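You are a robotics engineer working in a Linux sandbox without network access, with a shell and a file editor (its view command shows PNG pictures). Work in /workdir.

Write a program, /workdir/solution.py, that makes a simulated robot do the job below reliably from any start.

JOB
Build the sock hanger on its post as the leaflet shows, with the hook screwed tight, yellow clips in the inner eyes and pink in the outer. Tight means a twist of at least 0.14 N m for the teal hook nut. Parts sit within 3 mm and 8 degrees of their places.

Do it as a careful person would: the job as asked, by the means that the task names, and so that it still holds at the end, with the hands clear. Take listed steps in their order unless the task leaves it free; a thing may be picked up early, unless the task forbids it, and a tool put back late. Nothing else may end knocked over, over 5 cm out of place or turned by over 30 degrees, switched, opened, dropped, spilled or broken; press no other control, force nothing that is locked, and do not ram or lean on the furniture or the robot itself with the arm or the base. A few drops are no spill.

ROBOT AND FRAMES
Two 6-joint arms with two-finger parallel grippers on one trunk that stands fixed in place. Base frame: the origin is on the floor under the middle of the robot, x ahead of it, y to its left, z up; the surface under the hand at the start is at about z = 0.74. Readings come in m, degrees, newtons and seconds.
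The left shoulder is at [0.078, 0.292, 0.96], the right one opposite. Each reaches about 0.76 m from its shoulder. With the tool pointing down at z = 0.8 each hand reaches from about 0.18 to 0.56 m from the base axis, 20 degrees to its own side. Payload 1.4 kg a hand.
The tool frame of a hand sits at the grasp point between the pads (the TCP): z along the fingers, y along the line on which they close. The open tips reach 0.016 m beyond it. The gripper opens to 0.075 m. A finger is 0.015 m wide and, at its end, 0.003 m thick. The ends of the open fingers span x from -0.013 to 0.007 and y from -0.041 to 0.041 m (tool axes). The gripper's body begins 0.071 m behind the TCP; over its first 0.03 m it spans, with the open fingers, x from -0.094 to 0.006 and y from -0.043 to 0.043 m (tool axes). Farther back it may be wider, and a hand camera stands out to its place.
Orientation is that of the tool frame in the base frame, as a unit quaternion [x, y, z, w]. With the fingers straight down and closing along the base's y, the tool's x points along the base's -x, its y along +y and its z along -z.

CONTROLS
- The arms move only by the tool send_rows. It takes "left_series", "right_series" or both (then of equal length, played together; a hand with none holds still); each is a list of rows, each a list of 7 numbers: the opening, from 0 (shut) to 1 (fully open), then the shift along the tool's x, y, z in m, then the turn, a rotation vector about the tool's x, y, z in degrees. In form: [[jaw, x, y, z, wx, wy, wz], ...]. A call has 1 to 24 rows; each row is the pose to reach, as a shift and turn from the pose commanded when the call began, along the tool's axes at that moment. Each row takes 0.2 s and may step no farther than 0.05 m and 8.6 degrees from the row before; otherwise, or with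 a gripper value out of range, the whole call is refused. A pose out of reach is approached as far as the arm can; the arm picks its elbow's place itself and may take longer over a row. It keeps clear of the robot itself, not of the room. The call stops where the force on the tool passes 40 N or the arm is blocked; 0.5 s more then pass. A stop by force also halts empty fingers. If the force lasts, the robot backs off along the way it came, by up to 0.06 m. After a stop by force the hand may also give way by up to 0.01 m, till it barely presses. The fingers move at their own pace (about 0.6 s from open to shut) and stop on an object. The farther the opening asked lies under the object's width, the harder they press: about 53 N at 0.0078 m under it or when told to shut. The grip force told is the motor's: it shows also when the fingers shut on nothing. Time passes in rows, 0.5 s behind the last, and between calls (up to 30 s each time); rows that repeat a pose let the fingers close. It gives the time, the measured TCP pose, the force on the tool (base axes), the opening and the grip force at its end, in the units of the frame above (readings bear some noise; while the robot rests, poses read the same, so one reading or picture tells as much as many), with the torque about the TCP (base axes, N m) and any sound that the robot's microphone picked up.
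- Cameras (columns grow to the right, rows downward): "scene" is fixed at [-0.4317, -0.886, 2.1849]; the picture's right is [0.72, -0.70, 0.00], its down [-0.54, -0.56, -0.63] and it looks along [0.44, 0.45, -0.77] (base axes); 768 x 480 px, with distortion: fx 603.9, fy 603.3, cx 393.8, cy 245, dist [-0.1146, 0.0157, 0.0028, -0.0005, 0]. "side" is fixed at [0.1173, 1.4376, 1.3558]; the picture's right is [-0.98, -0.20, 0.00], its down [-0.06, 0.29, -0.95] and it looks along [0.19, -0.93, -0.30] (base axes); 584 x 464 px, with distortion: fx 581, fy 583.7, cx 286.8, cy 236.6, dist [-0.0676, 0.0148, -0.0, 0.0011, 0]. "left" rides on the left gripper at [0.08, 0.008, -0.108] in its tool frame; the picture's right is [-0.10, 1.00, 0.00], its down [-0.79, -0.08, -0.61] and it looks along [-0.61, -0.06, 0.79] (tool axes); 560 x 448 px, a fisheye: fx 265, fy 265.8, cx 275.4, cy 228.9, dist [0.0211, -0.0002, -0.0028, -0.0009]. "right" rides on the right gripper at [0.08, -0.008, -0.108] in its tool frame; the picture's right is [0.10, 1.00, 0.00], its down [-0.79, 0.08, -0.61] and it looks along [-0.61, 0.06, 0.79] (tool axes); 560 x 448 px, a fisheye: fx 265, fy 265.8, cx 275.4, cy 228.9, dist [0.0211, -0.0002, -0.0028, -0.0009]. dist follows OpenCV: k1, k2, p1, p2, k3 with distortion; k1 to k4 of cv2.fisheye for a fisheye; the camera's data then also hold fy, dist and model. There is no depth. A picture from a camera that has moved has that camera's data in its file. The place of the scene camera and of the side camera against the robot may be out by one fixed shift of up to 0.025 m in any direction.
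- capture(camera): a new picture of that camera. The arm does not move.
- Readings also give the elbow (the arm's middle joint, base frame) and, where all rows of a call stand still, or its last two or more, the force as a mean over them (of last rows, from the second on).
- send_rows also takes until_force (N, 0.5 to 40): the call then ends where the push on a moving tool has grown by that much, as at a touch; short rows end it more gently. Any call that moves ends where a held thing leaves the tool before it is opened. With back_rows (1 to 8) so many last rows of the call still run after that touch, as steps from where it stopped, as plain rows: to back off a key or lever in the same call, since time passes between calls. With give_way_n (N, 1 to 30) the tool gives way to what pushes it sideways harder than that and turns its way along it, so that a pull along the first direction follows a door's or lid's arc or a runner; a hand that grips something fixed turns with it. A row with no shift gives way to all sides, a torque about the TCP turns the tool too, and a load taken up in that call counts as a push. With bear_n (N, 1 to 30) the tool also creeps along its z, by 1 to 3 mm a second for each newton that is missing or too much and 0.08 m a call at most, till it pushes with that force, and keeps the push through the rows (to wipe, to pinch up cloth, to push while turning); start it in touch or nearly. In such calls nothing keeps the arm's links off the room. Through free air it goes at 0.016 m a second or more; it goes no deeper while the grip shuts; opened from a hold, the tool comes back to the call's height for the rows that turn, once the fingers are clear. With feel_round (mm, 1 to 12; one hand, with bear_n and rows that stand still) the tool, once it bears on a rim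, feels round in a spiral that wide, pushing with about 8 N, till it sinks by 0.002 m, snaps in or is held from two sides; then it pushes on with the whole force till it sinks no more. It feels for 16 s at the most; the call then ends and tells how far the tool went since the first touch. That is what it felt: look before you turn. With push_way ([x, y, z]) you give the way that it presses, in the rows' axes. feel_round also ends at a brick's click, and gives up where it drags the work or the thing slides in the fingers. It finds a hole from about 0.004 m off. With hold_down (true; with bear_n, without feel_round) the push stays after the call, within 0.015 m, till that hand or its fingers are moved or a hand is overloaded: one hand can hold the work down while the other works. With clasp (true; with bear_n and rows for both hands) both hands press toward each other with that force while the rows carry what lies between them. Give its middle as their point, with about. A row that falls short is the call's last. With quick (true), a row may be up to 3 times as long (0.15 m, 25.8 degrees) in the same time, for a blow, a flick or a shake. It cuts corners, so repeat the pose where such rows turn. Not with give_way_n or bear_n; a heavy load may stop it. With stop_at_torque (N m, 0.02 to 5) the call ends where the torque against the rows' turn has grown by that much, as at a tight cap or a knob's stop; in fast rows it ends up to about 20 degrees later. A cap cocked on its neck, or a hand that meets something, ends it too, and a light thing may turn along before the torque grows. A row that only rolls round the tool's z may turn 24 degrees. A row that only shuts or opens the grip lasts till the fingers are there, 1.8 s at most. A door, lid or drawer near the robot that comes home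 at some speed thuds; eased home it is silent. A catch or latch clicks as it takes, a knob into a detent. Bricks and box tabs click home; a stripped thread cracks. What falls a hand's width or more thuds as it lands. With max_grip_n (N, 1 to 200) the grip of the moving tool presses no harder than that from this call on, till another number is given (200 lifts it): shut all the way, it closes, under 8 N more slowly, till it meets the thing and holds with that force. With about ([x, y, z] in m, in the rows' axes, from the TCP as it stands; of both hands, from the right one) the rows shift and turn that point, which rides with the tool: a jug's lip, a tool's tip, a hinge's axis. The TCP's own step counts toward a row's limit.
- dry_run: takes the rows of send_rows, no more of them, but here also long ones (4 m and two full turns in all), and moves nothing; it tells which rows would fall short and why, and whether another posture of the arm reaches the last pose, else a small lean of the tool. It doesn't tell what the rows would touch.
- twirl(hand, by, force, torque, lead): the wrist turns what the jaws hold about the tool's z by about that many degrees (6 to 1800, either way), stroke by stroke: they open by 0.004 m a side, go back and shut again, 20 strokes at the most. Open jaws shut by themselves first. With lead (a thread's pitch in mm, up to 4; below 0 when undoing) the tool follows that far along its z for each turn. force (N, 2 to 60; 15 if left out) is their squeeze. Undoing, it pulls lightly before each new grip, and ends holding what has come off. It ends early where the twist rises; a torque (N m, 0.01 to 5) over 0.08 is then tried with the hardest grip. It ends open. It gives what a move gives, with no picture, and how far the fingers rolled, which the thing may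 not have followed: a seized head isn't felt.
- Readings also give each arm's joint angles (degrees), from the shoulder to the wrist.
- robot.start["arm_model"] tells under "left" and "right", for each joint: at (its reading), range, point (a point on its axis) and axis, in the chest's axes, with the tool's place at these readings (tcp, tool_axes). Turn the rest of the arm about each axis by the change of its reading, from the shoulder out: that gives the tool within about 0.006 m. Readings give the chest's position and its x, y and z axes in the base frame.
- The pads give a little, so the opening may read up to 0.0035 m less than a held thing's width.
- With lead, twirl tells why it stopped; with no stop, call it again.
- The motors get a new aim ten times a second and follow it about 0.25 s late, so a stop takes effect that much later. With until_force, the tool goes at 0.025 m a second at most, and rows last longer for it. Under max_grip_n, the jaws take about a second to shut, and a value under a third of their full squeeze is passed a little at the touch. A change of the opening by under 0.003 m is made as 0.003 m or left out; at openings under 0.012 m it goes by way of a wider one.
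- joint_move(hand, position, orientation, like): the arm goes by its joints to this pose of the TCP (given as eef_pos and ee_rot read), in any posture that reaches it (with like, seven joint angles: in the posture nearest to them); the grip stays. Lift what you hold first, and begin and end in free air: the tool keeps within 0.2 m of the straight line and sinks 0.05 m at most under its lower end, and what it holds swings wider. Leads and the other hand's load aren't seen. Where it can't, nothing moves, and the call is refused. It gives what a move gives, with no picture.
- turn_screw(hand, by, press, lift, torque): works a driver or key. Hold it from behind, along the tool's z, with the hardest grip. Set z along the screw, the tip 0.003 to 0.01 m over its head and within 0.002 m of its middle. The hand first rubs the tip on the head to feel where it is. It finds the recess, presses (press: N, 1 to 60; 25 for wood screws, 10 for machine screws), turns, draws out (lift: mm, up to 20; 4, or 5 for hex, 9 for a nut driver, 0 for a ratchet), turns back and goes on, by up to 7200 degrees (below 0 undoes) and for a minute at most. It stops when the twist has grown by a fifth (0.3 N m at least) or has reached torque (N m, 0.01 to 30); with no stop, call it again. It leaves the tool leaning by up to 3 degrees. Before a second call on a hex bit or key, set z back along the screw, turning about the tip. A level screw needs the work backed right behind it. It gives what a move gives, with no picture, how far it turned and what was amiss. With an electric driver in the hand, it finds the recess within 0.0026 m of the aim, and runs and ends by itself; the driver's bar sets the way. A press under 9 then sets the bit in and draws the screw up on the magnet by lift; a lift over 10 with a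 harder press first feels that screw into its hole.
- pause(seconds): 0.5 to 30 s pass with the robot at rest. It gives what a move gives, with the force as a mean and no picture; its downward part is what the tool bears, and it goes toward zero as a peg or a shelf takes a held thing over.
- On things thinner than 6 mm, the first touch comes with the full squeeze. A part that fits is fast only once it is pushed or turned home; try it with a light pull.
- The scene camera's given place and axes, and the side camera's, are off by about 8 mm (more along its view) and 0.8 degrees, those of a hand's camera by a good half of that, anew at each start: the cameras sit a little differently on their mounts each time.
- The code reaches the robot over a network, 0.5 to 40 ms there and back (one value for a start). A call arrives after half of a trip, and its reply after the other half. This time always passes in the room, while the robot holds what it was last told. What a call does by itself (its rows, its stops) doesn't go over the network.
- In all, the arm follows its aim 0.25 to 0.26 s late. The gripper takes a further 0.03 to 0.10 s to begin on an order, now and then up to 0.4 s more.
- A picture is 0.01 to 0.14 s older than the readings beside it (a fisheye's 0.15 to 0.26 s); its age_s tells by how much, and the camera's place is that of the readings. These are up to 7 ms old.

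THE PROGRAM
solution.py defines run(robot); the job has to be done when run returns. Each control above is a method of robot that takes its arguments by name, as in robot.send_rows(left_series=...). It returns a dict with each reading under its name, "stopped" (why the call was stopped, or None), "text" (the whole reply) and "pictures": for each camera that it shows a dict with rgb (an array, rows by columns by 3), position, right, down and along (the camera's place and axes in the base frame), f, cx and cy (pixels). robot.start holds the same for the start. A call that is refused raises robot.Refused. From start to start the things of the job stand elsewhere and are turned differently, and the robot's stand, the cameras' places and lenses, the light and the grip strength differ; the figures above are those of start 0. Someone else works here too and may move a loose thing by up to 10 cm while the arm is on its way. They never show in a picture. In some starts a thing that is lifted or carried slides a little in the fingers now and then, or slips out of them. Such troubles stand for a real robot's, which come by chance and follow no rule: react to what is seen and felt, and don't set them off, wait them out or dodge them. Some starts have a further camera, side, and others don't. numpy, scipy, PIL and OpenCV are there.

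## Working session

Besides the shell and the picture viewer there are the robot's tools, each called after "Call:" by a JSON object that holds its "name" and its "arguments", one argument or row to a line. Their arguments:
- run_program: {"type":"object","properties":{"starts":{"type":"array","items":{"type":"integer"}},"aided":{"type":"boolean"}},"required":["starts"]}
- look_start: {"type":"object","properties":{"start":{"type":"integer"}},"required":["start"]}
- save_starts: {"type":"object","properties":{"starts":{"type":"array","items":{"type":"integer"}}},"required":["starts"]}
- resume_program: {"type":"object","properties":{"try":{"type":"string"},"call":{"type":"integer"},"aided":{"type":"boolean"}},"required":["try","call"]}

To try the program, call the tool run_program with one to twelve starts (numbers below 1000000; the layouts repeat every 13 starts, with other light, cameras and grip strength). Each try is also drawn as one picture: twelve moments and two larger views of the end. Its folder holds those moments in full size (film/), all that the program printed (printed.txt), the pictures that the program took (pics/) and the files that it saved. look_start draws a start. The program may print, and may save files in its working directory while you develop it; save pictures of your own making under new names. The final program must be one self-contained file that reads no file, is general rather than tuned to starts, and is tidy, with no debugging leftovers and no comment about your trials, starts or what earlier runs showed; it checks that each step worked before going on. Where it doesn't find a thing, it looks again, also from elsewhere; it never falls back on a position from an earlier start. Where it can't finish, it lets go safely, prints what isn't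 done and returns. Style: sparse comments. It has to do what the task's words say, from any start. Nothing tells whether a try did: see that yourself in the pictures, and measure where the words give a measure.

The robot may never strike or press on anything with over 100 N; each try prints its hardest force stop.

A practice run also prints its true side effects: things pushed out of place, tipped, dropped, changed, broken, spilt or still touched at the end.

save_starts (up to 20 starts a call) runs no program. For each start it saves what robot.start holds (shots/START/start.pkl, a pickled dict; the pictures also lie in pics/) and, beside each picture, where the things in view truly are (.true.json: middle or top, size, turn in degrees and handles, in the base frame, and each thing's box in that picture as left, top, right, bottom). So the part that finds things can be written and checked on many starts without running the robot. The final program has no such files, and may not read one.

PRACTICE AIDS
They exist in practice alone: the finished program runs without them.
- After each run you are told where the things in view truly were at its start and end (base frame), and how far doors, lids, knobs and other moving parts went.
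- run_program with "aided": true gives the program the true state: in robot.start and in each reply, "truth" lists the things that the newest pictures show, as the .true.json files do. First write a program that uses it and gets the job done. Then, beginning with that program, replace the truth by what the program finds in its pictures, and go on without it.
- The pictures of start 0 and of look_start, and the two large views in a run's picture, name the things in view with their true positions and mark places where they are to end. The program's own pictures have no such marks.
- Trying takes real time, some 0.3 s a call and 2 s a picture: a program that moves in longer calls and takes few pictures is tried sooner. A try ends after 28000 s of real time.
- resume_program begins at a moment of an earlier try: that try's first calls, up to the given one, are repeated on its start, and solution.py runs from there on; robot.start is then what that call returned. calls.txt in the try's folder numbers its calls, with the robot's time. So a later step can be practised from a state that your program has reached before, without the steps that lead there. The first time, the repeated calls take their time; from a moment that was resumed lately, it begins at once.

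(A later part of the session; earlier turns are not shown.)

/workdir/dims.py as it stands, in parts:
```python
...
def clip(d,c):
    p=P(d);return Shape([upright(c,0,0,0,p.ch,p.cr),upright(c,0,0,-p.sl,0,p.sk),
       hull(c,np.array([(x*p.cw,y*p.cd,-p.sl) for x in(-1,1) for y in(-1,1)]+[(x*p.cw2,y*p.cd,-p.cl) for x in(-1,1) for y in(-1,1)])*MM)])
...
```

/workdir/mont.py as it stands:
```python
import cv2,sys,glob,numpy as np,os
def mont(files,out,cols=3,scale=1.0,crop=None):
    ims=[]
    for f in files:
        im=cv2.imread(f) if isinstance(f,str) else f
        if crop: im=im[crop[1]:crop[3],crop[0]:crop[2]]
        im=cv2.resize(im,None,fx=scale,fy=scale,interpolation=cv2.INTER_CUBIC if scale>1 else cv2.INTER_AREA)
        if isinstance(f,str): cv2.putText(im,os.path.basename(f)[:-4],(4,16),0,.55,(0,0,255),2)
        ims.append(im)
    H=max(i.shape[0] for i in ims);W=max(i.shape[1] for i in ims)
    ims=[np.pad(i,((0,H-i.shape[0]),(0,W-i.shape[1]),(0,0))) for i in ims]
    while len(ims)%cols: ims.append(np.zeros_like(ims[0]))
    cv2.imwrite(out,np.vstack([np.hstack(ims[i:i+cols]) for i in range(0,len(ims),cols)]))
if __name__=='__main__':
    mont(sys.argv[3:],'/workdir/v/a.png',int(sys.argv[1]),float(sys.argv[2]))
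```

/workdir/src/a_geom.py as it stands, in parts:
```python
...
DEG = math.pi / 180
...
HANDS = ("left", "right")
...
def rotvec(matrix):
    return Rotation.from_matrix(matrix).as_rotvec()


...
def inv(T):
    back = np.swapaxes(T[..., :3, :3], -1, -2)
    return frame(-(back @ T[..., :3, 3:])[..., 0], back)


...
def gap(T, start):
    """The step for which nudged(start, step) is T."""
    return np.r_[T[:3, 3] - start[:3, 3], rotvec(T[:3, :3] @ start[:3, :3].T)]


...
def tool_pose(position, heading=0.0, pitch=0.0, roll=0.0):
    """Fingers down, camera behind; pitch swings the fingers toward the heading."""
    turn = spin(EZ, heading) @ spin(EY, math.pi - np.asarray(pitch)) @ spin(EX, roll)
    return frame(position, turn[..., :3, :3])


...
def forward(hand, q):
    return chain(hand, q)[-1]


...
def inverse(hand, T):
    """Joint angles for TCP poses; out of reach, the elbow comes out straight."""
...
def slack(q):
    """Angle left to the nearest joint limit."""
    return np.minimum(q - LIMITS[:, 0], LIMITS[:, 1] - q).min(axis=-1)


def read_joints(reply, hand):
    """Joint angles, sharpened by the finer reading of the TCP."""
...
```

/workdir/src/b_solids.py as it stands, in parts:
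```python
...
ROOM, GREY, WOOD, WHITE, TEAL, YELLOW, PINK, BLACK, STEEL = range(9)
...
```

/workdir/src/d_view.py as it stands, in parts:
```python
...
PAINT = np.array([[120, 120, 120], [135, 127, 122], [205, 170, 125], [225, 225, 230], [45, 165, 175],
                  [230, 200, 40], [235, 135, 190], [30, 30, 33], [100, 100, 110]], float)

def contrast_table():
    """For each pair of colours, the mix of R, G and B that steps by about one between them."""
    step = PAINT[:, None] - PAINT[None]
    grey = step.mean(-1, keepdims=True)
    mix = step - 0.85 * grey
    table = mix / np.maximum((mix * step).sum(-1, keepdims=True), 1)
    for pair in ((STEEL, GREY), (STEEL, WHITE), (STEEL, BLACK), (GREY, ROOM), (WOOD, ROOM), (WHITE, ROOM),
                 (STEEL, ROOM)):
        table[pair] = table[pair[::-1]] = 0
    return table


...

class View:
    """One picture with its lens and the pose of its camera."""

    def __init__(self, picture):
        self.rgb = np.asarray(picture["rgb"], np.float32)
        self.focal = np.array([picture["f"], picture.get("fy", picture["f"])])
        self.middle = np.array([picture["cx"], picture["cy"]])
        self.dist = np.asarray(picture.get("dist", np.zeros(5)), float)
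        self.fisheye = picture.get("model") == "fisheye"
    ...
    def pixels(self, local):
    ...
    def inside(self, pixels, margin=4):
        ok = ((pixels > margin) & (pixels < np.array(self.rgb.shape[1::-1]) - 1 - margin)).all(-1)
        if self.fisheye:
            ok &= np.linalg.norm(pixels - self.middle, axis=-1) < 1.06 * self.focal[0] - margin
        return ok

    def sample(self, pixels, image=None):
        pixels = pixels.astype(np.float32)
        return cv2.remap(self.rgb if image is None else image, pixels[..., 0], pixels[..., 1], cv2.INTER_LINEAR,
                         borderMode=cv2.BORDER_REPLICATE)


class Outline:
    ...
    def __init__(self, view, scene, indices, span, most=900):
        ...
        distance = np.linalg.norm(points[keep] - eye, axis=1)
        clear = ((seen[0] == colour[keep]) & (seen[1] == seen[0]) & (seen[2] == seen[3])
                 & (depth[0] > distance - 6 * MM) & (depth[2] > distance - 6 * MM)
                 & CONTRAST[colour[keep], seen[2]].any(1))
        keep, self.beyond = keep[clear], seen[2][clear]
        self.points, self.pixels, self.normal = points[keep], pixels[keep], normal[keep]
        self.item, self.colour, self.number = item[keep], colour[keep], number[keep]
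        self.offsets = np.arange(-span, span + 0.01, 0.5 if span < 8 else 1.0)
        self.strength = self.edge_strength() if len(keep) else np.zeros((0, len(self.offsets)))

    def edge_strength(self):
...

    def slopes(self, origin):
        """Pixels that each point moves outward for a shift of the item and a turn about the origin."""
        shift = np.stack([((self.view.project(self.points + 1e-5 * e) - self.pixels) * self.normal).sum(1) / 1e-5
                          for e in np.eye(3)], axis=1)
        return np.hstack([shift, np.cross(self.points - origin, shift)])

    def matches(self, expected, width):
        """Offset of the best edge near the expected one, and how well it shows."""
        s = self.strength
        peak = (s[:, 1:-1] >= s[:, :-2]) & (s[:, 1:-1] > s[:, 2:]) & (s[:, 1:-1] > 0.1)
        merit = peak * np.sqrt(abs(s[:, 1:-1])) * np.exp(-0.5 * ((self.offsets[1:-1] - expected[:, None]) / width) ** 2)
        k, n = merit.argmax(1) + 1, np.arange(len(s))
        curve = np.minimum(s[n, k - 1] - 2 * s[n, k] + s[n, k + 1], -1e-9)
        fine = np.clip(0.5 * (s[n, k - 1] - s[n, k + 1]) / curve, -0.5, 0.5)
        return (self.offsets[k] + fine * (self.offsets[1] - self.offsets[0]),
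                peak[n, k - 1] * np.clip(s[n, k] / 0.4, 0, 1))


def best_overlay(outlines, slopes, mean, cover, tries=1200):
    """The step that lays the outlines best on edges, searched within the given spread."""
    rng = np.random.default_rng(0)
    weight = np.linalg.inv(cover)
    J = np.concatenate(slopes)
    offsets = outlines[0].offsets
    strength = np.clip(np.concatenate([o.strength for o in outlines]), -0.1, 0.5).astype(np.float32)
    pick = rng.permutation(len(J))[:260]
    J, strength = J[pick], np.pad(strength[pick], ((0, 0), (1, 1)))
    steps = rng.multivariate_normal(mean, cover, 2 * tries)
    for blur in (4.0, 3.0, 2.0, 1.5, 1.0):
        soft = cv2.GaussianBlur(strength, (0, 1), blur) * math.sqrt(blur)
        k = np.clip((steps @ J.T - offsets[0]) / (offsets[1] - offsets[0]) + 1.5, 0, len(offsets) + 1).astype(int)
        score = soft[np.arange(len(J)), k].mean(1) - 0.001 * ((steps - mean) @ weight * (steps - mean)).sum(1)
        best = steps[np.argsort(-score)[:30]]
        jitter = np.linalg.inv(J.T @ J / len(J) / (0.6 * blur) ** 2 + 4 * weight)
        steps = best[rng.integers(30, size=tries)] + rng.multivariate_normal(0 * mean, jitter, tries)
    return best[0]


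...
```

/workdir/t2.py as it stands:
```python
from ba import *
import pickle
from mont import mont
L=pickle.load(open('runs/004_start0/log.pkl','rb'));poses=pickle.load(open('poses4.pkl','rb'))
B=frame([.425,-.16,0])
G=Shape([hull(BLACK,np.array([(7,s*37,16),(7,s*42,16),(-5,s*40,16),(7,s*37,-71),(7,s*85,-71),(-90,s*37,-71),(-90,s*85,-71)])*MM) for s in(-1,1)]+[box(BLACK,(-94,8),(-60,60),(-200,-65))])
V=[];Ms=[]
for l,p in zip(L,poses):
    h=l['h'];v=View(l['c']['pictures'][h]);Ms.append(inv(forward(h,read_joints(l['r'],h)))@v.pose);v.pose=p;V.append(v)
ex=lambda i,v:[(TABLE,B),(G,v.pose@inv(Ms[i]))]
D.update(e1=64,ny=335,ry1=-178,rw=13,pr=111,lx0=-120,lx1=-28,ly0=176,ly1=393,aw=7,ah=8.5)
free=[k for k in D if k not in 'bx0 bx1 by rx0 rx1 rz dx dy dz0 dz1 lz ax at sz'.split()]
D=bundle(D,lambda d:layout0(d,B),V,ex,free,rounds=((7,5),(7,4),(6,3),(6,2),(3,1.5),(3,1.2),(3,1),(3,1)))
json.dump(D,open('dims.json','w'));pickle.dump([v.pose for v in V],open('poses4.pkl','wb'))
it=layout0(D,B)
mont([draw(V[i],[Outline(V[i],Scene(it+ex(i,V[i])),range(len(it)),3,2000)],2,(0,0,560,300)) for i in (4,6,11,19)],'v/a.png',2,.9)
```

View /workdir/v/a.png

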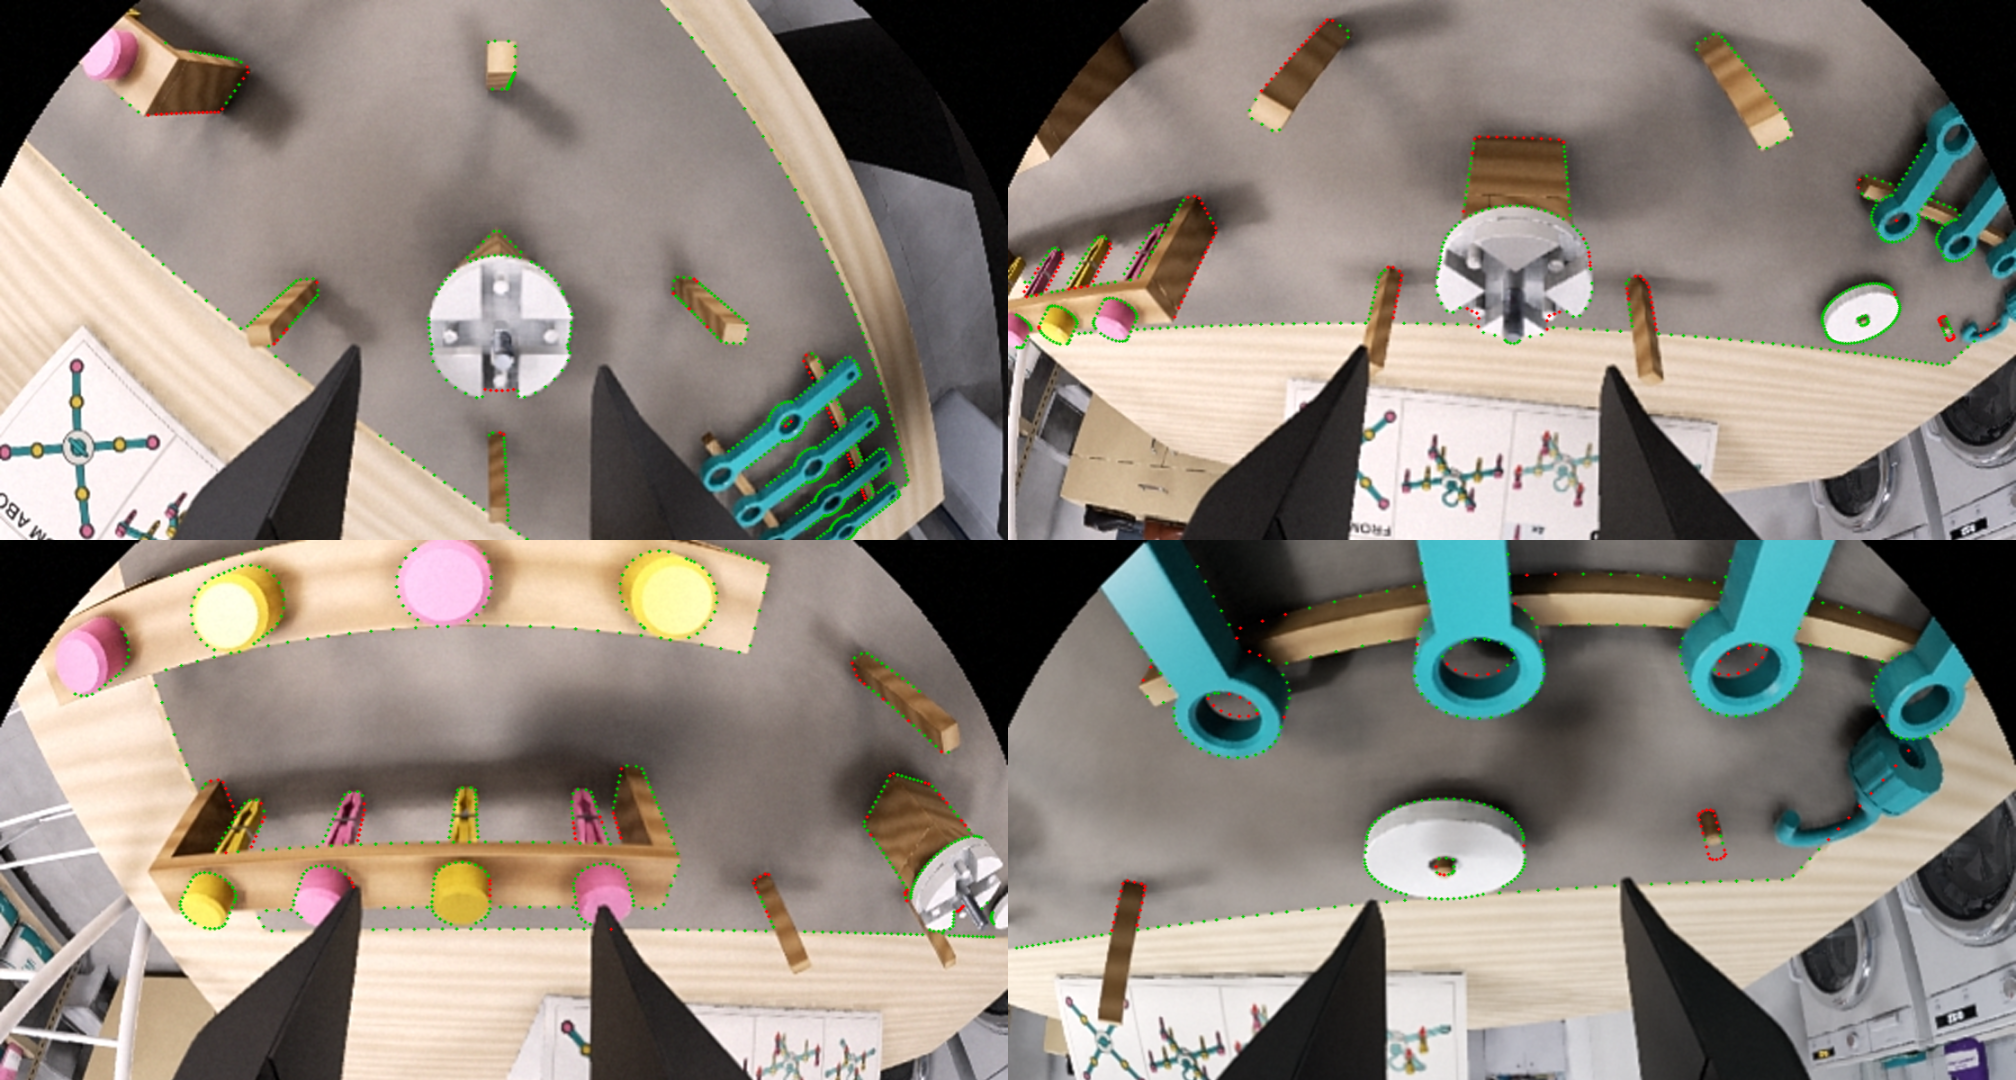

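```bash
cd /workdir; python3 - <<'EOF'
s=open('src/d_view.py').read()
a=s.index('def contrast_table');b=s.index('class View')
s=s[:a]+'''def tint(rgb):
    """Hue and saturation, and a little of the brightness: a measure that shade hardly changes."""
    light = rgb.mean(-1, keepdims=True)
    return (rgb - light) / (light + 25) + 0.05 * np.log(light + 25)


def contrast_table():
    """For each pair of colours, the mix of tints that steps by about one between them."""
    step = tint(PAINT)[:, None] - tint(PAINT)[None]
    for pair in ((WHITE, GREY), (BLACK, GREY), (BLACK, WHITE), (BLACK, ROOM)):
        for a, b in (pair, pair[::-1]):
            step[a, b] = step[a, b].mean()
    step[STEEL] = step[:, STEEL] = 0
    for colour in (GREY, WOOD, WHITE):
        step[colour, ROOM] = step[ROOM, colour] = 0
    return step / np.maximum((step ** 2).sum(-1, keepdims=True), 1e-9)


CONTRAST = contrast_table()


'''+s[b:]
a=s.index('        self.strength = self.edge_strength()');b=s.index('    def slopes')
s=s[:a]+'''        self.strength, self.steep = self.profiles() if len(keep) else np.zeros((2, 0, len(self.offsets)))

    def profiles(self):
        """Across the outline: how far the colours step the expected way, and how steeply they change at all."""
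        step = self.offsets[1] - self.offsets[0]
        taps = np.arange(-6, 7) * step
        offsets = np.arange(-self.span + taps[0], self.span - taps[0] + 0.01, step)
        spots = self.pixels[:, None] + offsets[:, None] * self.normal[:, None]
        across = self.normal[:, None, ::-1] * [0.9, -0.9]
        colours = (self.view.sample(spots + across) + self.view.sample(spots - across)) / 2

        def slope(values, width):
            kernel = -taps * np.exp(-0.5 * (taps / width) ** 2)
            return np.lib.stride_tricks.sliding_window_view(values, len(taps), axis=1) @ (kernel / kernel[:6].sum())

        strength = slope(np.einsum("nkc,nc->nk", tint(colours), CONTRAST[self.colour, self.beyond]), 1.3)
        change = slope(colours, 0.3 + 0.8 * step)
        steep = np.linalg.norm(change - 0.6 * change.mean(-1, keepdims=True), axis=-1)
        return strength * self.view.inside(spots[:, 6:-6], 2), steep

'''+s[b:]
a=s.index('        s = self.strength\n');b=s.index('def best_overlay')
s=s[:a]+'''        before, steep, after = self.steep[:, :-2], self.steep[:, 1:-1], self.steep[:, 2:]
        trust = ((steep >= before) & (steep > after)) * np.clip(self.strength[:, 1:-1] / 0.3 - 0.3, 0, 1)
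        near = np.exp(-0.5 * ((self.offsets[1:-1] - expected[:, None]) / width) ** 2)
        best = np.arange(len(steep)), (trust * np.sqrt(steep) * near).argmax(1)
        curve = np.minimum(before[best] - 2 * steep[best] + after[best], -1e-9)
        fine = np.clip(0.5 * (before[best] - after[best]) / curve, -0.5, 0.5)
        return self.offsets[1:-1][best[1]] + fine * (self.offsets[1] - self.offsets[0]), trust[best]


'''+s[b:]
open('src/d_view.py','w').write(s)
s=open('t2.py').read()
s=s.replace("D.update(e1=64,ny=335,ry1=-178,rw=13,pr=111,lx0=-120,lx1=-28,ly0=176,ly1=393,aw=7,ah=8.5)","D.update(nz=761,sr=3.5,postz=811,bz=748.6)").replace("((7,5),(7,4),(6,3),(6,2),(3,1.5),(3,1.2),(3,1),(3,1))","((6,2),(3,1.5),(3,1.2),(3,1),(3,1))")
open('t2.py','w').write(s)
EOF
python3 t2.py
cat > solution.py <<'EOF'
import sys; sys.path.insert(0,'/workdir/src')
from a_geom import *
import pickle,time
def run(robot):
    LOG=[];np.set_printoptions(precision=2,suppress=True,linewidth=170)
    cmd={h:forward(h,read_joints(robot.start,h)) for h in HANDS};jaw={'left':1,'right':1}
    tr=robot.start['truth'];B=np.array([t for t in tr if 'board' in t['name']][0]['centre'])+[.02,0,0];B[2]=0
    def go(h,T,j=None,tag='',cams=None,hold=2):
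        if j is not None: jaw[h]=j
        if slack(inverse(h,T))<0: print('skip',tag,inverse(h,T)/DEG);return
        D=inv(cmd[h])@T;w=rotvec(D[:3,:3])/DEG
        n=int(max(1,np.ceil(np.linalg.norm(D[:3,3])/.035),np.ceil(np.linalg.norm(w)/8)))
        rows=[[jaw[h]]+list(D[:3,3]*k/n)+list(w*k/n) for k in list(range(1,n+1))+[n]*min(hold,24-n)]
        r=robot.send_rows(**{h+'_series':rows});cmd[h]=T
        if r['stopped']: print(r['stopped'])
        pics={c:robot.capture(camera=c)['pictures'][c] for c in ([h] if cams is None else cams)}
        LOG.append(dict(h=h,cmd=T,r={k:v for k,v in r.items() if k!='pictures'},pics=pics,tag=tag))
    tp=lambda p,a=0,b=0,c=0:tool_pose(p,a*DEG,b*DEG,c*DEG)
    go('right',tp([.33,-.4,1.0]));go('left',tp([.33,.2,1.0]))
    loose=[t for t in tr if 'clip' in t['name'] and t['tilt']>45]
    if len(loose)>2:
        for t in loose:
            c=np.array(t['centre']);c[2]=.875
            go('right',tp(c+[.02,0,0],0,12),tag='clip');go('right',tp(c,70,0),tag='clip');go('right',tp(c,-90,0),tag='clip')
        go('right',tp([.33,-.4,1.0]))
        go('left',tp([.40,.03,1.0],-90,50),tag='grip',cams=[])
        for p,a,b,c,j in [([.42,-.03,.97],0,0,0,1),([.42,-.03,.97],0,0,0,0),([.42,-.03,.97],45,0,0,0),([.42,-.03,.97],90,0,0,0),([.42,-.03,.97],90,0,0,.5),([.42,-.03,.97],90,30,0,0),([.42,-.03,.97],-45,0,0,0),([.42,-.08,.93],0,0,0,0),([.42,-.10,.90],0,20,0,0)]:
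            T=tp(np.array(p)+[0,-.04,0],a,b,c)
            go('right',T,j,'grip',['left','right'],4)
    else:
        rng=np.random.default_rng(1)
        for h in HANDS:
            for k in range(14):
                while True:
                    p=B+[rng.uniform(-.12,.12),rng.uniform(-.35,.1) if h=='right' else rng.uniform(.1,.4),rng.uniform(.91,.95) if h=='right' else rng.uniform(.87,.92)]
                    T=tp(p,rng.uniform(-100,100),rng.uniform(-20,35),rng.uniform(-20,20))
                    D=gap(T,cmd[h])
                    if slack(inverse(h,T))>.1 and np.linalg.norm(D[3:])<2: break
                go(h,T,tag='cal')
            go(h,tp([.33,.35 if h=='left' else -.35,1.0]))
        T=tp(B+[-.03,0,.92],20,15);go('right',T);q=inverse('right',T)
        for sg,n in ((1,7),(-1,14),(1,14)):
            for k in range(n):
                q=q+sg*np.array([.15,.15,.2,.3,.3,.3])*DEG
                go('right',forward('right',q),tag='fric',cams=['right'] if k%4==3 else [],hold=0)
    pickle.dump(LOG,open('log.pkl','wb'))
EOF
```

```text
rms 0.364 n 17846 of 18914 [-0.13  0.   -0.01 -0.13 -0.13 -0.04 -0.07  0.    0.  ]
rms 0.321 n 17788 of 18961 [-0.13  0.   -0.01 -0.09 -0.13 -0.07 -0.08  0.    0.  ]
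rms 0.296 n 17676 of 18963 [-0.13  0.    0.01 -0.09 -0.12 -0.06 -0.07  0.    0.  ]
rms 0.265 n 17471 of 18959 [-0.14  0.    0.02 -0.07 -0.12 -0.05 -0.05  0.    0.  ]
rms 0.265 n 17479 of 18982 [-0.13  0.    0.02 -0.08 -0.12 -0.04 -0.04  0.    0.  ]
bz=748.60(5.0) inset=5.19 mz=749.05 post=19.82 postz=811.00(5.0) pr=104.94 pw=4.80 pl=5.76 pz=816.74 rw=13.80 ry0=-397.07 ry1=-175.23 rt=7.89 leg=9.58 lx0=-117.92 lx1=-28.05 lw=3.71 ly0=175.11 ly1=394.82 dr=28.46 db=5.00(5.0) nx=64.97 ny=335.07 nr=3.41 nz=760.00 hr=29.04 hz0=810.67 hz1=816.87 hz2=825.76 hs=7.63 sr=3.50(5.0) gr=2.70(5.0) gd=21.00(5.0) gz=820.00(5.0) aw=6.94 ah=7.67 ab=3.38 e1=62.46 e2=122.35 er=12.84 eb=8.77 cr=10.65 ch=12.59 sk=7.00(5.0) sl=12.00(5.0) cw=6.12(0.4) cd=4.43 cl=58.78 cw2=3.91
```

Call:
{"name": "run_program", "arguments": {
  "starts": [2,7,10],
  "aided": true
}}

```text
start 2: the program ran to its end; ended at 41 s after 28 calls; force stops 0; side effects: none; picture: runs/005_start2/film.png
truly, at the start (base frame, m): teal hanger arm middle [0.45, 0.16, 0.764], turned 0.0 degrees; yellow sock clip middle [0.438, -0.308, 0.757], turned 117.0 degrees; pink sock clip middle [0.43, -0.469, 0.794], turned -90.0 degrees; teal hanger arm middle [0.45, 0.103, 0.764], turned 0.0 degrees; yellow sock clip middle [0.407, -0.511, 0.757], turned 28.0 degrees; pink sock clip middle [0.43, -0.577, 0.794], turned -90.0 degrees; teal hanger arm middle [0.45, 0.046, 0.764], turned 0.0 degrees; yellow sock clip middle [0.54, -0.469, 0.794], turned -90.0 degrees; pink sock clip middle [0.584, -0.417, 0.757], turned -55.0 degrees; teal hanger arm middle [0.45, -0.011, 0.764], turned 0.0 degrees; yellow sock clip middle [0.514, -0.576, 0.757], turned 134.0 degrees; pink sock clip middle [0.54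, -0.523, 0.794], turned -90.0 degrees; white clamp disc middle [0.59, 0.025, 0.761], turned -90.0 degrees; teal hook nut middle [0.628, 0.137, 0.762], turned -60.0 degrees; hanger hub middle [0.525, -0.21, 0.82], turned -90.0 degrees; brown work board middle [0.505, -0.21, 0.778], turned -90.0 degrees
truly, at the end (base frame, m): teal hanger arm middle [0.45, 0.16, 0.764], turned 0.0 degrees; yellow sock clip middle [0.438, -0.308, 0.757], turned 117.0 degrees; pink sock clip middle [0.43, -0.469, 0.794], turned -90.0 degrees; teal hanger arm middle [0.45, 0.103, 0.764], turned 0.0 degrees; yellow sock clip middle [0.407, -0.511, 0.757], turned 28.0 degrees; pink sock clip middle [0.43, -0.577, 0.794], turned -90.0 degrees; teal hanger arm middle [0.45, 0.046, 0.764], turned 0.0 degrees; yellow sock clip middle [0.54, -0.469, 0.794], turned -90.0 degrees; pink sock clip middle [0.584, -0.417, 0.757], turned -55.0 degrees; teal hanger arm middle [0.45, -0.011, 0.764], turned 0.0 degrees; yellow sock clip middle [0.514, -0.576, 0.757], turned 134.0 degrees; pink sock clip middle [0.54, -0.523, 0.794], turned -90.0 degrees; white clamp disc middle [0.59, 0.025, 0.761], turned -90.0 degrees; teal hook nut middle [0.628, 0.137, 0.762], turned -60.0 degrees; hanger hub middle [0.525, -0.21, 0.82], turned -90.0 degrees; brown work board middle [0.505, -0.21, 0.778], turned -90.0 degrees
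skip clip [-11.96  73.26  13.76  81.23  -2.47 -11.7 ]
skip clip [ -7.99  73.5   13.76  92.74  -0.   -77.99]
skip clip [-17.08  73.62  13.76  92.62   0.    72.92]
skip clip [-29.77  73.01  13.76  82.77  -5.93 -29.23]
skip clip [-26.58  72.89  13.76  93.35  -0.   -96.58]
skip clip [-35.18  73.83  13.76  92.41   0.    54.82]
skip grip [29.65 52.25 30.93 96.82  0.   29.65]
skip grip [29.65 52.25 30.93 96.82  0.   29.65]
skip grip [ 33.73  57.31  21.18 101.51  -0.   -11.27]
skip grip [ 37.28  45.7   42.92  91.39  -0.   -52.72]
skip grip [ 37.28  45.7   42.92  91.39  -0.   -52.72]
skip grip [26.95 40.5  51.93 87.57  0.   71.95]

start 7: the program ran to its end; ended at 110 s after 108 calls; force stops 0; side effects: none; picture: runs/005_start7/film.png
truly, at the start (base frame, m): teal hanger arm middle [0.4, 0.11, 0.764], turned 0.0 degrees; yellow sock clip middle [0.38, -0.465, 0.794], turned -90.0 degrees; pink sock clip middle [0.38, -0.519, 0.794], turned -90.0 degrees; teal hanger arm middle [0.4, 0.053, 0.764], turned 0.0 degrees; yellow sock clip middle [0.38, -0.573, 0.794], turned -90.0 degrees; pink sock clip middle [0.38, -0.627, 0.794], turned -90.0 degrees; teal hanger arm middle [0.4, -0.004, 0.764], turned 0.0 degrees; yellow sock clip middle [0.49, -0.519, 0.794], turned -90.0 degrees; pink sock clip middle [0.49, -0.465, 0.794], turned -90.0 degrees; teal hanger arm middle [0.4, -0.061, 0.764], turned 0.0 degrees; yellow sock clip middle [0.49, -0.627, 0.794], turned -90.0 degrees; pink sock clip middle [0.49, -0.573, 0.794], turned -90.0 degrees; white clamp disc middle [0.54, -0.025, 0.761], turned -90.0 degrees; teal hook nut middle [0.513, 0.127, 0.759], turned -33.0 degrees; hanger hub middle [0.475, -0.26, 0.82], turned -90.0 degrees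; brown work board middle [0.455, -0.26, 0.778], turned -90.0 degrees
truly, at the end (base frame, m): teal hanger arm middle [0.4, 0.11, 0.764], turned 0.0 degrees; yellow sock clip middle [0.38, -0.465, 0.794], turned -90.0 degrees; pink sock clip middle [0.38, -0.519, 0.794], turned -90.0 degrees; teal hanger arm middle [0.4, 0.053, 0.764], turned 0.0 degrees; yellow sock clip middle [0.38, -0.573, 0.794], turned -90.0 degrees; pink sock clip middle [0.38, -0.627, 0.794], turned -90.0 degrees; teal hanger arm middle [0.4, -0.004, 0.764], turned 0.0 degrees; yellow sock clip middle [0.49, -0.519, 0.794], turned -90.0 degrees; pink sock clip middle [0.49, -0.465, 0.794], turned -90.0 degrees; teal hanger arm middle [0.4, -0.061, 0.764], turned 0.0 degrees; yellow sock clip middle [0.49, -0.627, 0.794], turned -90.0 degrees; pink sock clip middle [0.49, -0.573, 0.794], turned -90.0 degrees; white clamp disc middle [0.54, -0.025, 0.761], turned -90.0 degrees; teal hook nut middle [0.513, 0.127, 0.759], turned -33.0 degrees; hanger hub middle [0.475, -0.26, 0.82], turned -90.0 degrees; brown work board middle [0.455, -0.26, 0.778], turned -90.0 degrees

start 10: the program ran to its end; ended at 108 s after 108 calls; force stops 0; side effects: none; picture: runs/005_start10/film.png
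truly, at the start (base frame, m): teal hanger arm middle [0.35, 0.11, 0.764], turned 0.0 degrees; yellow sock clip middle [0.33, -0.465, 0.794], turned -90.0 degrees; pink sock clip middle [0.33, -0.519, 0.794], turned -90.0 degrees; teal hanger arm middle [0.35, 0.053, 0.764], turned 0.0 degrees; yellow sock clip middle [0.33, -0.573, 0.794], turned -90.0 degrees; pink sock clip middle [0.33, -0.627, 0.794], turned -90.0 degrees; teal hanger arm middle [0.35, -0.004, 0.764], turned 0.0 degrees; yellow sock clip middle [0.44, -0.519, 0.794], turned -90.0 degrees; pink sock clip middle [0.44, -0.465, 0.794], turned -90.0 degrees; teal hanger arm middle [0.35, -0.061, 0.764], turned 0.0 degrees; yellow sock clip middle [0.44, -0.627, 0.794], turned -90.0 degrees; pink sock clip middle [0.44, -0.573, 0.794], turned -90.0 degrees; white clamp disc middle [0.49, -0.025, 0.761], turned -90.0 degrees; teal hook nut middle [0.375, 0.162, 0.754], turned -31.0 degrees; hanger hub middle [0.425, -0.26, 0.82], turned -90.0 degrees; brown work board middle [0.405, -0.26, 0.778], turned -90.0 degrees
truly, at the end (base frame, m): teal hanger arm middle [0.35, 0.11, 0.764], turned 0.0 degrees; yellow sock clip middle [0.33, -0.465, 0.794], turned -90.0 degrees; pink sock clip middle [0.33, -0.519, 0.794], turned -90.0 degrees; teal hanger arm middle [0.35, 0.053, 0.764], turned 0.0 degrees; yellow sock clip middle [0.33, -0.573, 0.794], turned -90.0 degrees; pink sock clip middle [0.33, -0.627, 0.794], turned -90.0 degrees; teal hanger arm middle [0.35, -0.004, 0.764], turned 0.0 degrees; yellow sock clip middle [0.44, -0.519, 0.794], turned -90.0 degrees; pink sock clip middle [0.44, -0.465, 0.794], turned -90.0 degrees; teal hanger arm middle [0.35, -0.061, 0.764], turned 0.0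 degrees; yellow sock clip middle [0.44, -0.627, 0.794], turned -90.0 degrees; pink sock clip middle [0.44, -0.573, 0.794], turned -90.0 degrees; white clamp disc middle [0.49, -0.025, 0.761], turned -90.0 degrees; teal hook nut middle [0.375, 0.162, 0.754], turned -31.0 degrees; hanger hub middle [0.425, -0.26, 0.82], turned -90.0 degrees; brown work board middle [0.405, -0.26, 0.778], turned -90.0 degrees
```

```bash
cd /workdir; ls -l --time-style=full-iso runs/005_*/log.pkl runs/005_*/solution.py | cut -c30-; cat > t3.py <<'EOF'
from dims import *
import pickle
np.set_printoptions(precision=2,suppress=True,linewidth=170)
for s in (7,10):
    L=pickle.load(open(f'runs/005_start{s}/log.pkl','rb'))
    for h in HANDS:
        E=np.array([(inverse(h,l['cmd'])-read_joints(l['r'],h))/DEG for l in L if l['h']==h and l['tag']!='fric'])
        Q=np.array([inverse(h,l['cmd']) for l in L if l['h']==h and l['tag']!='fric']);sg=np.sign(np.diff(Q,axis=0));E=E[1:]
        print(s,h,'up',np.array([np.median(E[sg[:,j]>0,j]) for j in range(6)]),'down',np.array([np.median(E[sg[:,j]<0,j]) for j in range(6)]))
        if s==7 and h=='right': print(np.hstack([np.diff(Q,axis=0)/DEG,E]))
    if s==7:
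      F=[l for l in L if l['tag']=='fric'];q0=read_joints(F[0]['r'],'right')
      for l in F[:30]: print((inverse('right',l['cmd'])-q0)/DEG,(read_joints(l['r'],'right')-q0)/DEG,l['r']['t'])
EOF
python3 t3.py; python3 mont.py 3 1 $(ls runs/005_start2/pics/*_left.png | tail -3) $(ls runs/005_start2/pics/*_right.png | head -9 | tail -6)
```

```text
5991 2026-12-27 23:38:12.337454459 +0000 runs/005_start10/log.pkl
2879 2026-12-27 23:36:00.811641255 +0000 runs/005_start10/solution.py
5325 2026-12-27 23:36:51.169451036 +0000 runs/005_start2/log.pkl
2879 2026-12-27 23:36:00.314062630 +0000 runs/005_start2/solution.py
5602 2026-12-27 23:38:16.189454622 +0000 runs/005_start7/log.pkl
2879 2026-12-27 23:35:59.899999593 +0000 runs/005_start7/solution.py
7 left up [0.21 1.11 0.34 0.78 0.38 0.45] down [-0.19 -1.   -0.84 -0.57 -0.26 -0.26]
7 right up [0.24 0.75 0.43 0.61 0.55 0.35] down [-0.18 -0.96 -0.5  -0.68 -0.59 -0.42]
[[-10.15  18.03  -9.79 -14.48  -1.99 -14.4   -0.08   0.94  -0.68  -0.41  -0.7   -0.35]
 [ 36.53  -5.55  10.4    6.72  -8.15 -42.81   0.21   0.67  -0.5    0.74  -0.53  -0.37]
 [-27.6    6.93  -9.58   5.19  -8.21  28.88  -0.27   0.94  -0.79   0.77  -0.65   0.32]
 [  7.23 -11.47  15.33 -16.83  23.27   7.7    0.15  -0.88   0.34  -0.79   0.87   0.6 ]
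 [ 17.32   4.03  -2.5  -19.87 -25.63 -36.46   0.37   0.75  -0.32  -1.12  -0.41  -0.34]
 [ -4.46  -7.06   6.6   -1.29   3.54  64.29  -0.26  -1.18   0.82  -0.47   0.52   0.35]
 [-28.13   7.43  -7.73  25.79  -1.48 -29.23   0.13   0.66  -0.5    0.57   0.57  -0.08]
 [ 46.18   6.69  -9.44   7.79  15.44   7.47  -0.08   0.76  -0.28   0.52   0.71   0.19]
 [  0.58 -26.7   38.15 -51.19   0.82  13.07   0.26  -0.96   0.91  -1.22   0.41   0.26]
 [-48.76  18.91 -27.13  33.66  14.84 -17.17  -0.09   0.52  -0.3    0.41   0.58  -0.52]
 [  6.86   1.76  -8.28  -1.8   -6.66  49.58   0.17   0.22  -0.62  -0.68  -0.68   0.56]
 [  2.22 -10.54  15.68  -0.64  -7.42 -20.19   0.18  -0.98   0.43  -0.68  -0.74  -0.72]
 [ 13.32  10.79 -11.71   2.87 -20.75 -21.48   0.3    0.82  -0.7    0.77  -0.49  -0.79]
 [ 38.28  -3.     4.01   4.23  43.52 -41.42   0.26  -1.09   0.6   -0.91   0.44  -0.42]
 [-40.79 -12.86  -0.84  19.29 -21.15  60.77  -0.27  -0.62   0.23   0.64  -0.79   0.45]
 [ 14.96  11.88   2.13 -28.59  -3.61  -4.58   0.31   0.48  -0.16  -0.68  -0.41  -0.43]]
[ 0.11  0.55  0.   -0.37 -0.19 -0.13] [0. 0. 0. 0. 0. 0.] 84.7
[ 0.26  0.7   0.2  -0.07  0.11  0.17] [ 0.09  0.02  0.01 -0.04  0.1   0.1 ] 85.4
[0.41 0.85 0.4  0.23 0.41 0.47] [ 0.17  0.23 -0.01  0.04  0.11  0.1 ] 86.1
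[0.56 1.   0.6  0.53 0.71 0.77] [0.34 0.15 0.21 0.04 0.33 0.5 ] 86.9
[0.71 1.15 0.8  0.83 1.01 1.07] [0.55 0.53 0.19 0.54 0.62 0.7 ] 87.7
[0.86 1.3  1.   1.13 1.31 1.37] [0.69 0.66 0.64 0.67 0.7  1.1 ] 88.4
[1.01 1.45 1.2  1.43 1.61 1.67] [0.75 0.73 0.71 0.85 1.02 1.2 ] 89.2
[0.86 1.3  1.   1.13 1.31 1.37] [0.73 0.89 0.81 1.12 0.93 1.19] 89.9
[0.71 1.15 0.8  0.83 1.01 1.07] [0.61 0.86 0.81 1.03 0.9  1.1 ] 90.6
[0.56 1.   0.6  0.53 0.71 0.77] [0.56 0.88 0.78 0.79 0.92 0.9 ] 91.4
[0.41 0.85 0.4  0.23 0.41 0.47] [0.49 0.82 0.62 0.71 0.7  0.7 ] 92.1
[ 0.26  0.7   0.2  -0.07  0.11  0.17] [0.4  0.8  0.32 0.62 0.64 0.49] 92.9
[ 0.11  0.55  0.   -0.37 -0.19 -0.13] [0.23 0.83 0.22 0.47 0.23 0.29] 93.6
[-0.04  0.4  -0.2  -0.67 -0.49 -0.43] [0.18 0.81 0.03 0.13 0.11 0.1 ] 94.4
[-0.19  0.25 -0.4  -0.97 -0.79 -0.73] [ 0.17  0.72 -0.3  -0.05  0.12 -0.1 ] 95.2
[-0.34  0.1  -0.6  -1.27 -1.09 -1.03] [-0.06  0.78 -0.35 -0.34 -0.37 -0.3 ] 96.0
[-0.49 -0.05 -0.8  -1.57 -1.39 -1.33] [-0.19  0.76 -0.38 -0.86 -0.7  -0.9 ] 96.8
[-0.64 -0.2  -1.   -1.87 -1.69 -1.63] [-0.35  0.72 -0.86 -1.01 -0.88 -1.1 ] 97.5
[-0.79 -0.35 -1.2  -2.17 -1.99 -1.93] [-0.57  0.65 -0.92 -1.48 -1.37 -1.41] 98.2
[-0.94 -0.5  -1.4  -2.47 -2.29 -2.23] [-0.79  0.66 -1.08 -1.56 -1.76 -1.61] 99.0
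[-1.09 -0.65 -1.6  -2.77 -2.59 -2.53] [-0.83  0.36 -1.43 -1.9  -1.89 -2.3 ] 99.8
[-0.94 -0.5  -1.4  -2.47 -2.29 -2.23] [-0.89  0.31 -1.42 -2.13 -1.96 -2.21] 100.5
[-0.79 -0.35 -1.2  -2.17 -1.99 -1.93] [-0.74  0.31 -1.3  -2.1  -1.88 -2.2 ] 101.2
[-0.64 -0.2  -1.   -1.87 -1.69 -1.63] [-0.7   0.37 -1.3  -2.09 -1.9  -2.  ] 102.0
[-0.49 -0.05 -0.8  -1.57 -1.39 -1.33] [-0.64  0.35 -1.18 -1.85 -1.88 -1.9 ] 102.7
[-0.34  0.1  -0.6  -1.27 -1.09 -1.03] [-0.55  0.32 -1.   -1.65 -1.58 -1.3 ] 103.5
[-0.19  0.25 -0.4  -0.97 -0.79 -0.73] [-0.52  0.33 -0.57 -1.43 -1.49 -1.2 ] 104.3
[-0.04  0.4  -0.2  -0.67 -0.49 -0.43] [-0.34  0.36 -0.4  -1.17 -1.18 -0.9 ] 105.1
[ 0.11  0.55  0.   -0.37 -0.19 -0.13] [ 0.04  0.38 -0.37 -0.96 -0.57 -0.51] 105.8
[ 0.26  0.7   0.2  -0.07  0.11  0.17] [ 0.18  0.36 -0.21 -0.68 -0.59 -0.3 ] 106.6
10 left up [0.22 0.91 0.42 0.79 0.39 0.36] down [-0.26 -0.82 -0.85 -0.71 -0.36 -0.46]
10 right up [0.23 0.67 0.47 0.7  0.59 0.32] down [-0.13 -0.58 -0.78 -0.51 -0.44 -0.25]
```

View /workdir/v/a.png

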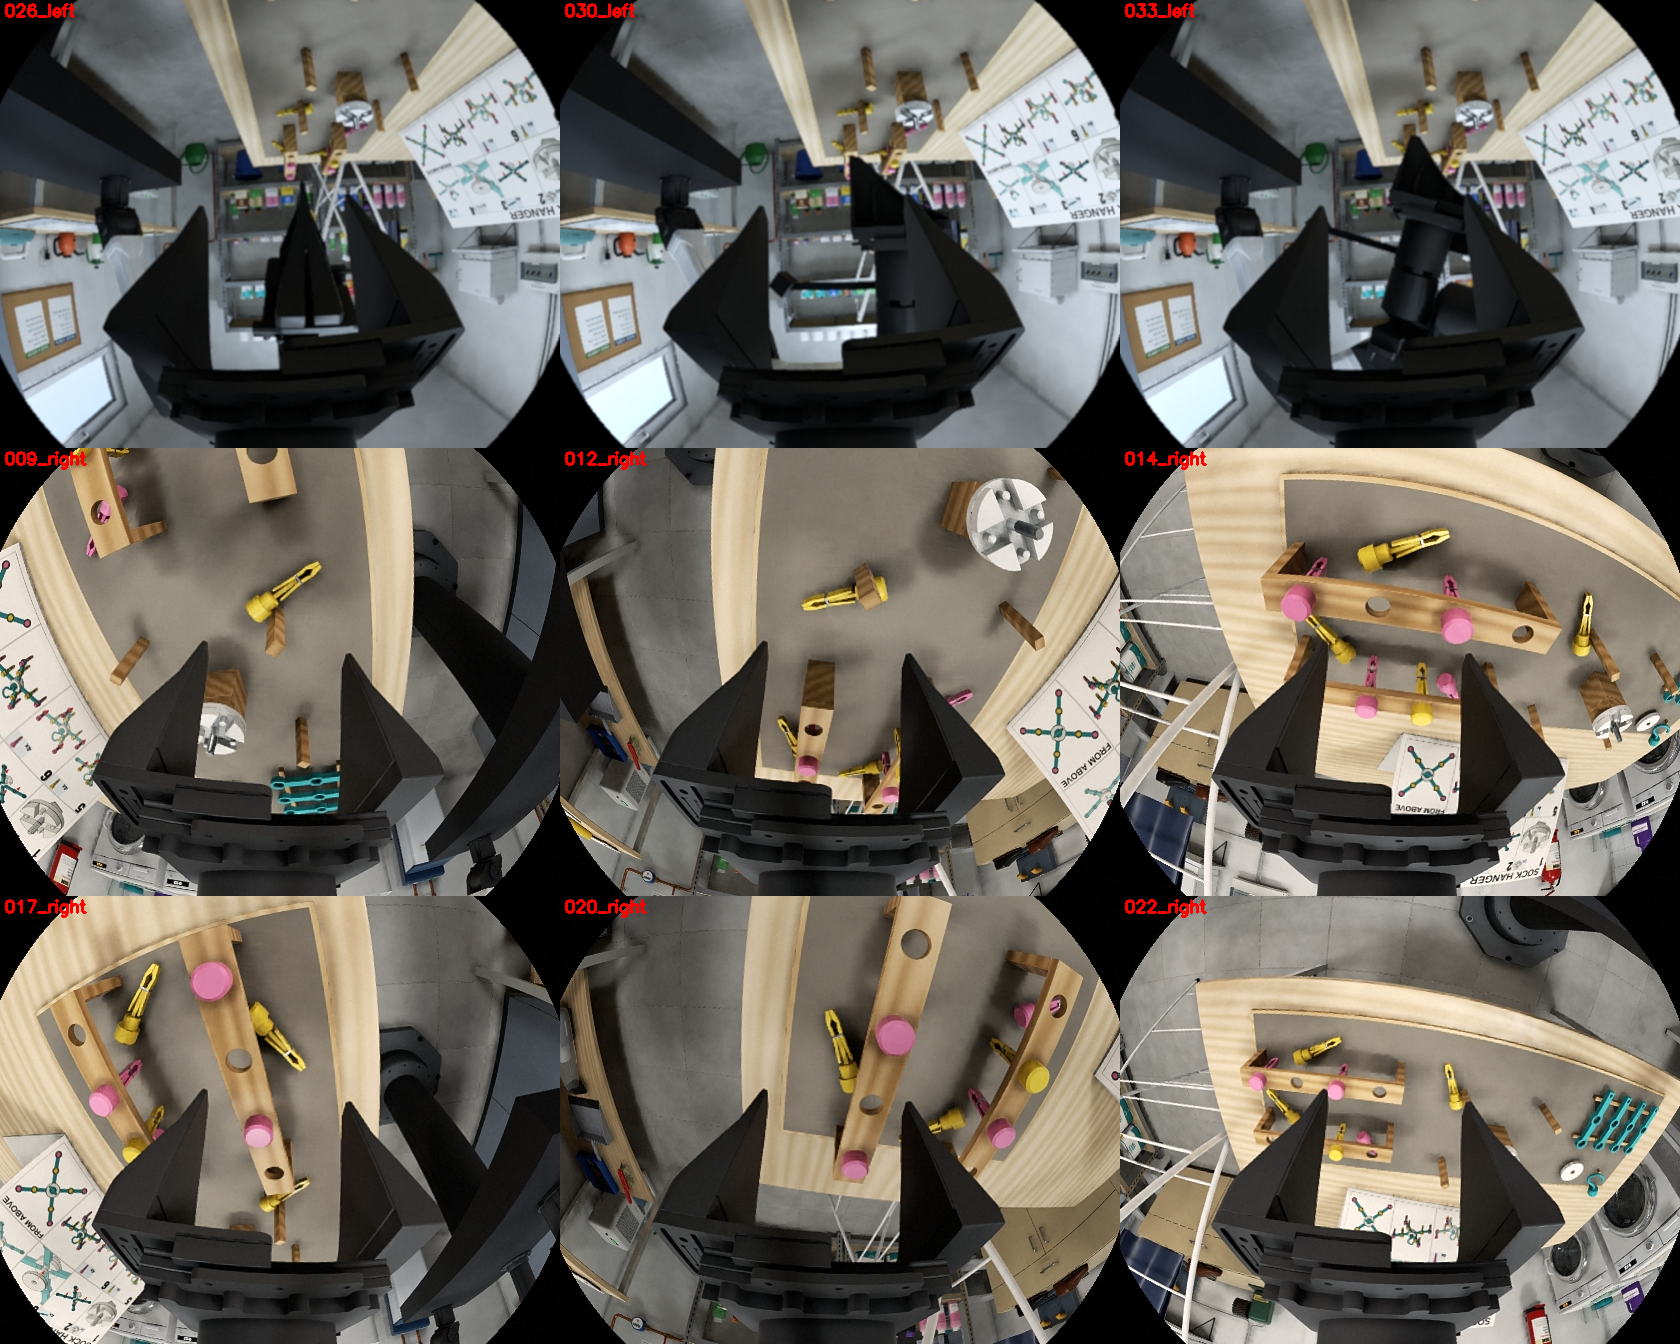

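```bash
cd /workdir; python3 -c "
import cv2,numpy as np
from mont import mont
P='runs/005_start2/pics/'
def c(n,x,y,r=55,g=1): 
    im=cv2.imread(P+n+'.png'); im=(255*(im/255.)**g).astype(np.uint8); return cv2.resize(im[y-r:y+r,x-r:x+r],(480,480),interpolation=cv2.INTER_CUBIC)
im=cv2.imread('shots/12/pics/000_scene.png');im2=cv2.imread('shots/0/pics/000_side.png')
g=lambda a:cv2.resize((255*(a/255.)**.55).astype(np.uint8),(480,480),interpolation=cv2.INTER_CUBIC)
mont([c('009_right',285,143,48),c('014_right',284,100,52),c('020_right',280,150,52),c('030_left',300,230,100,.5),c('026_left',305,260,90,.5),g(im2[80:220,250:390])],'v/a.png',3)
"
```

```text
(no output)
```

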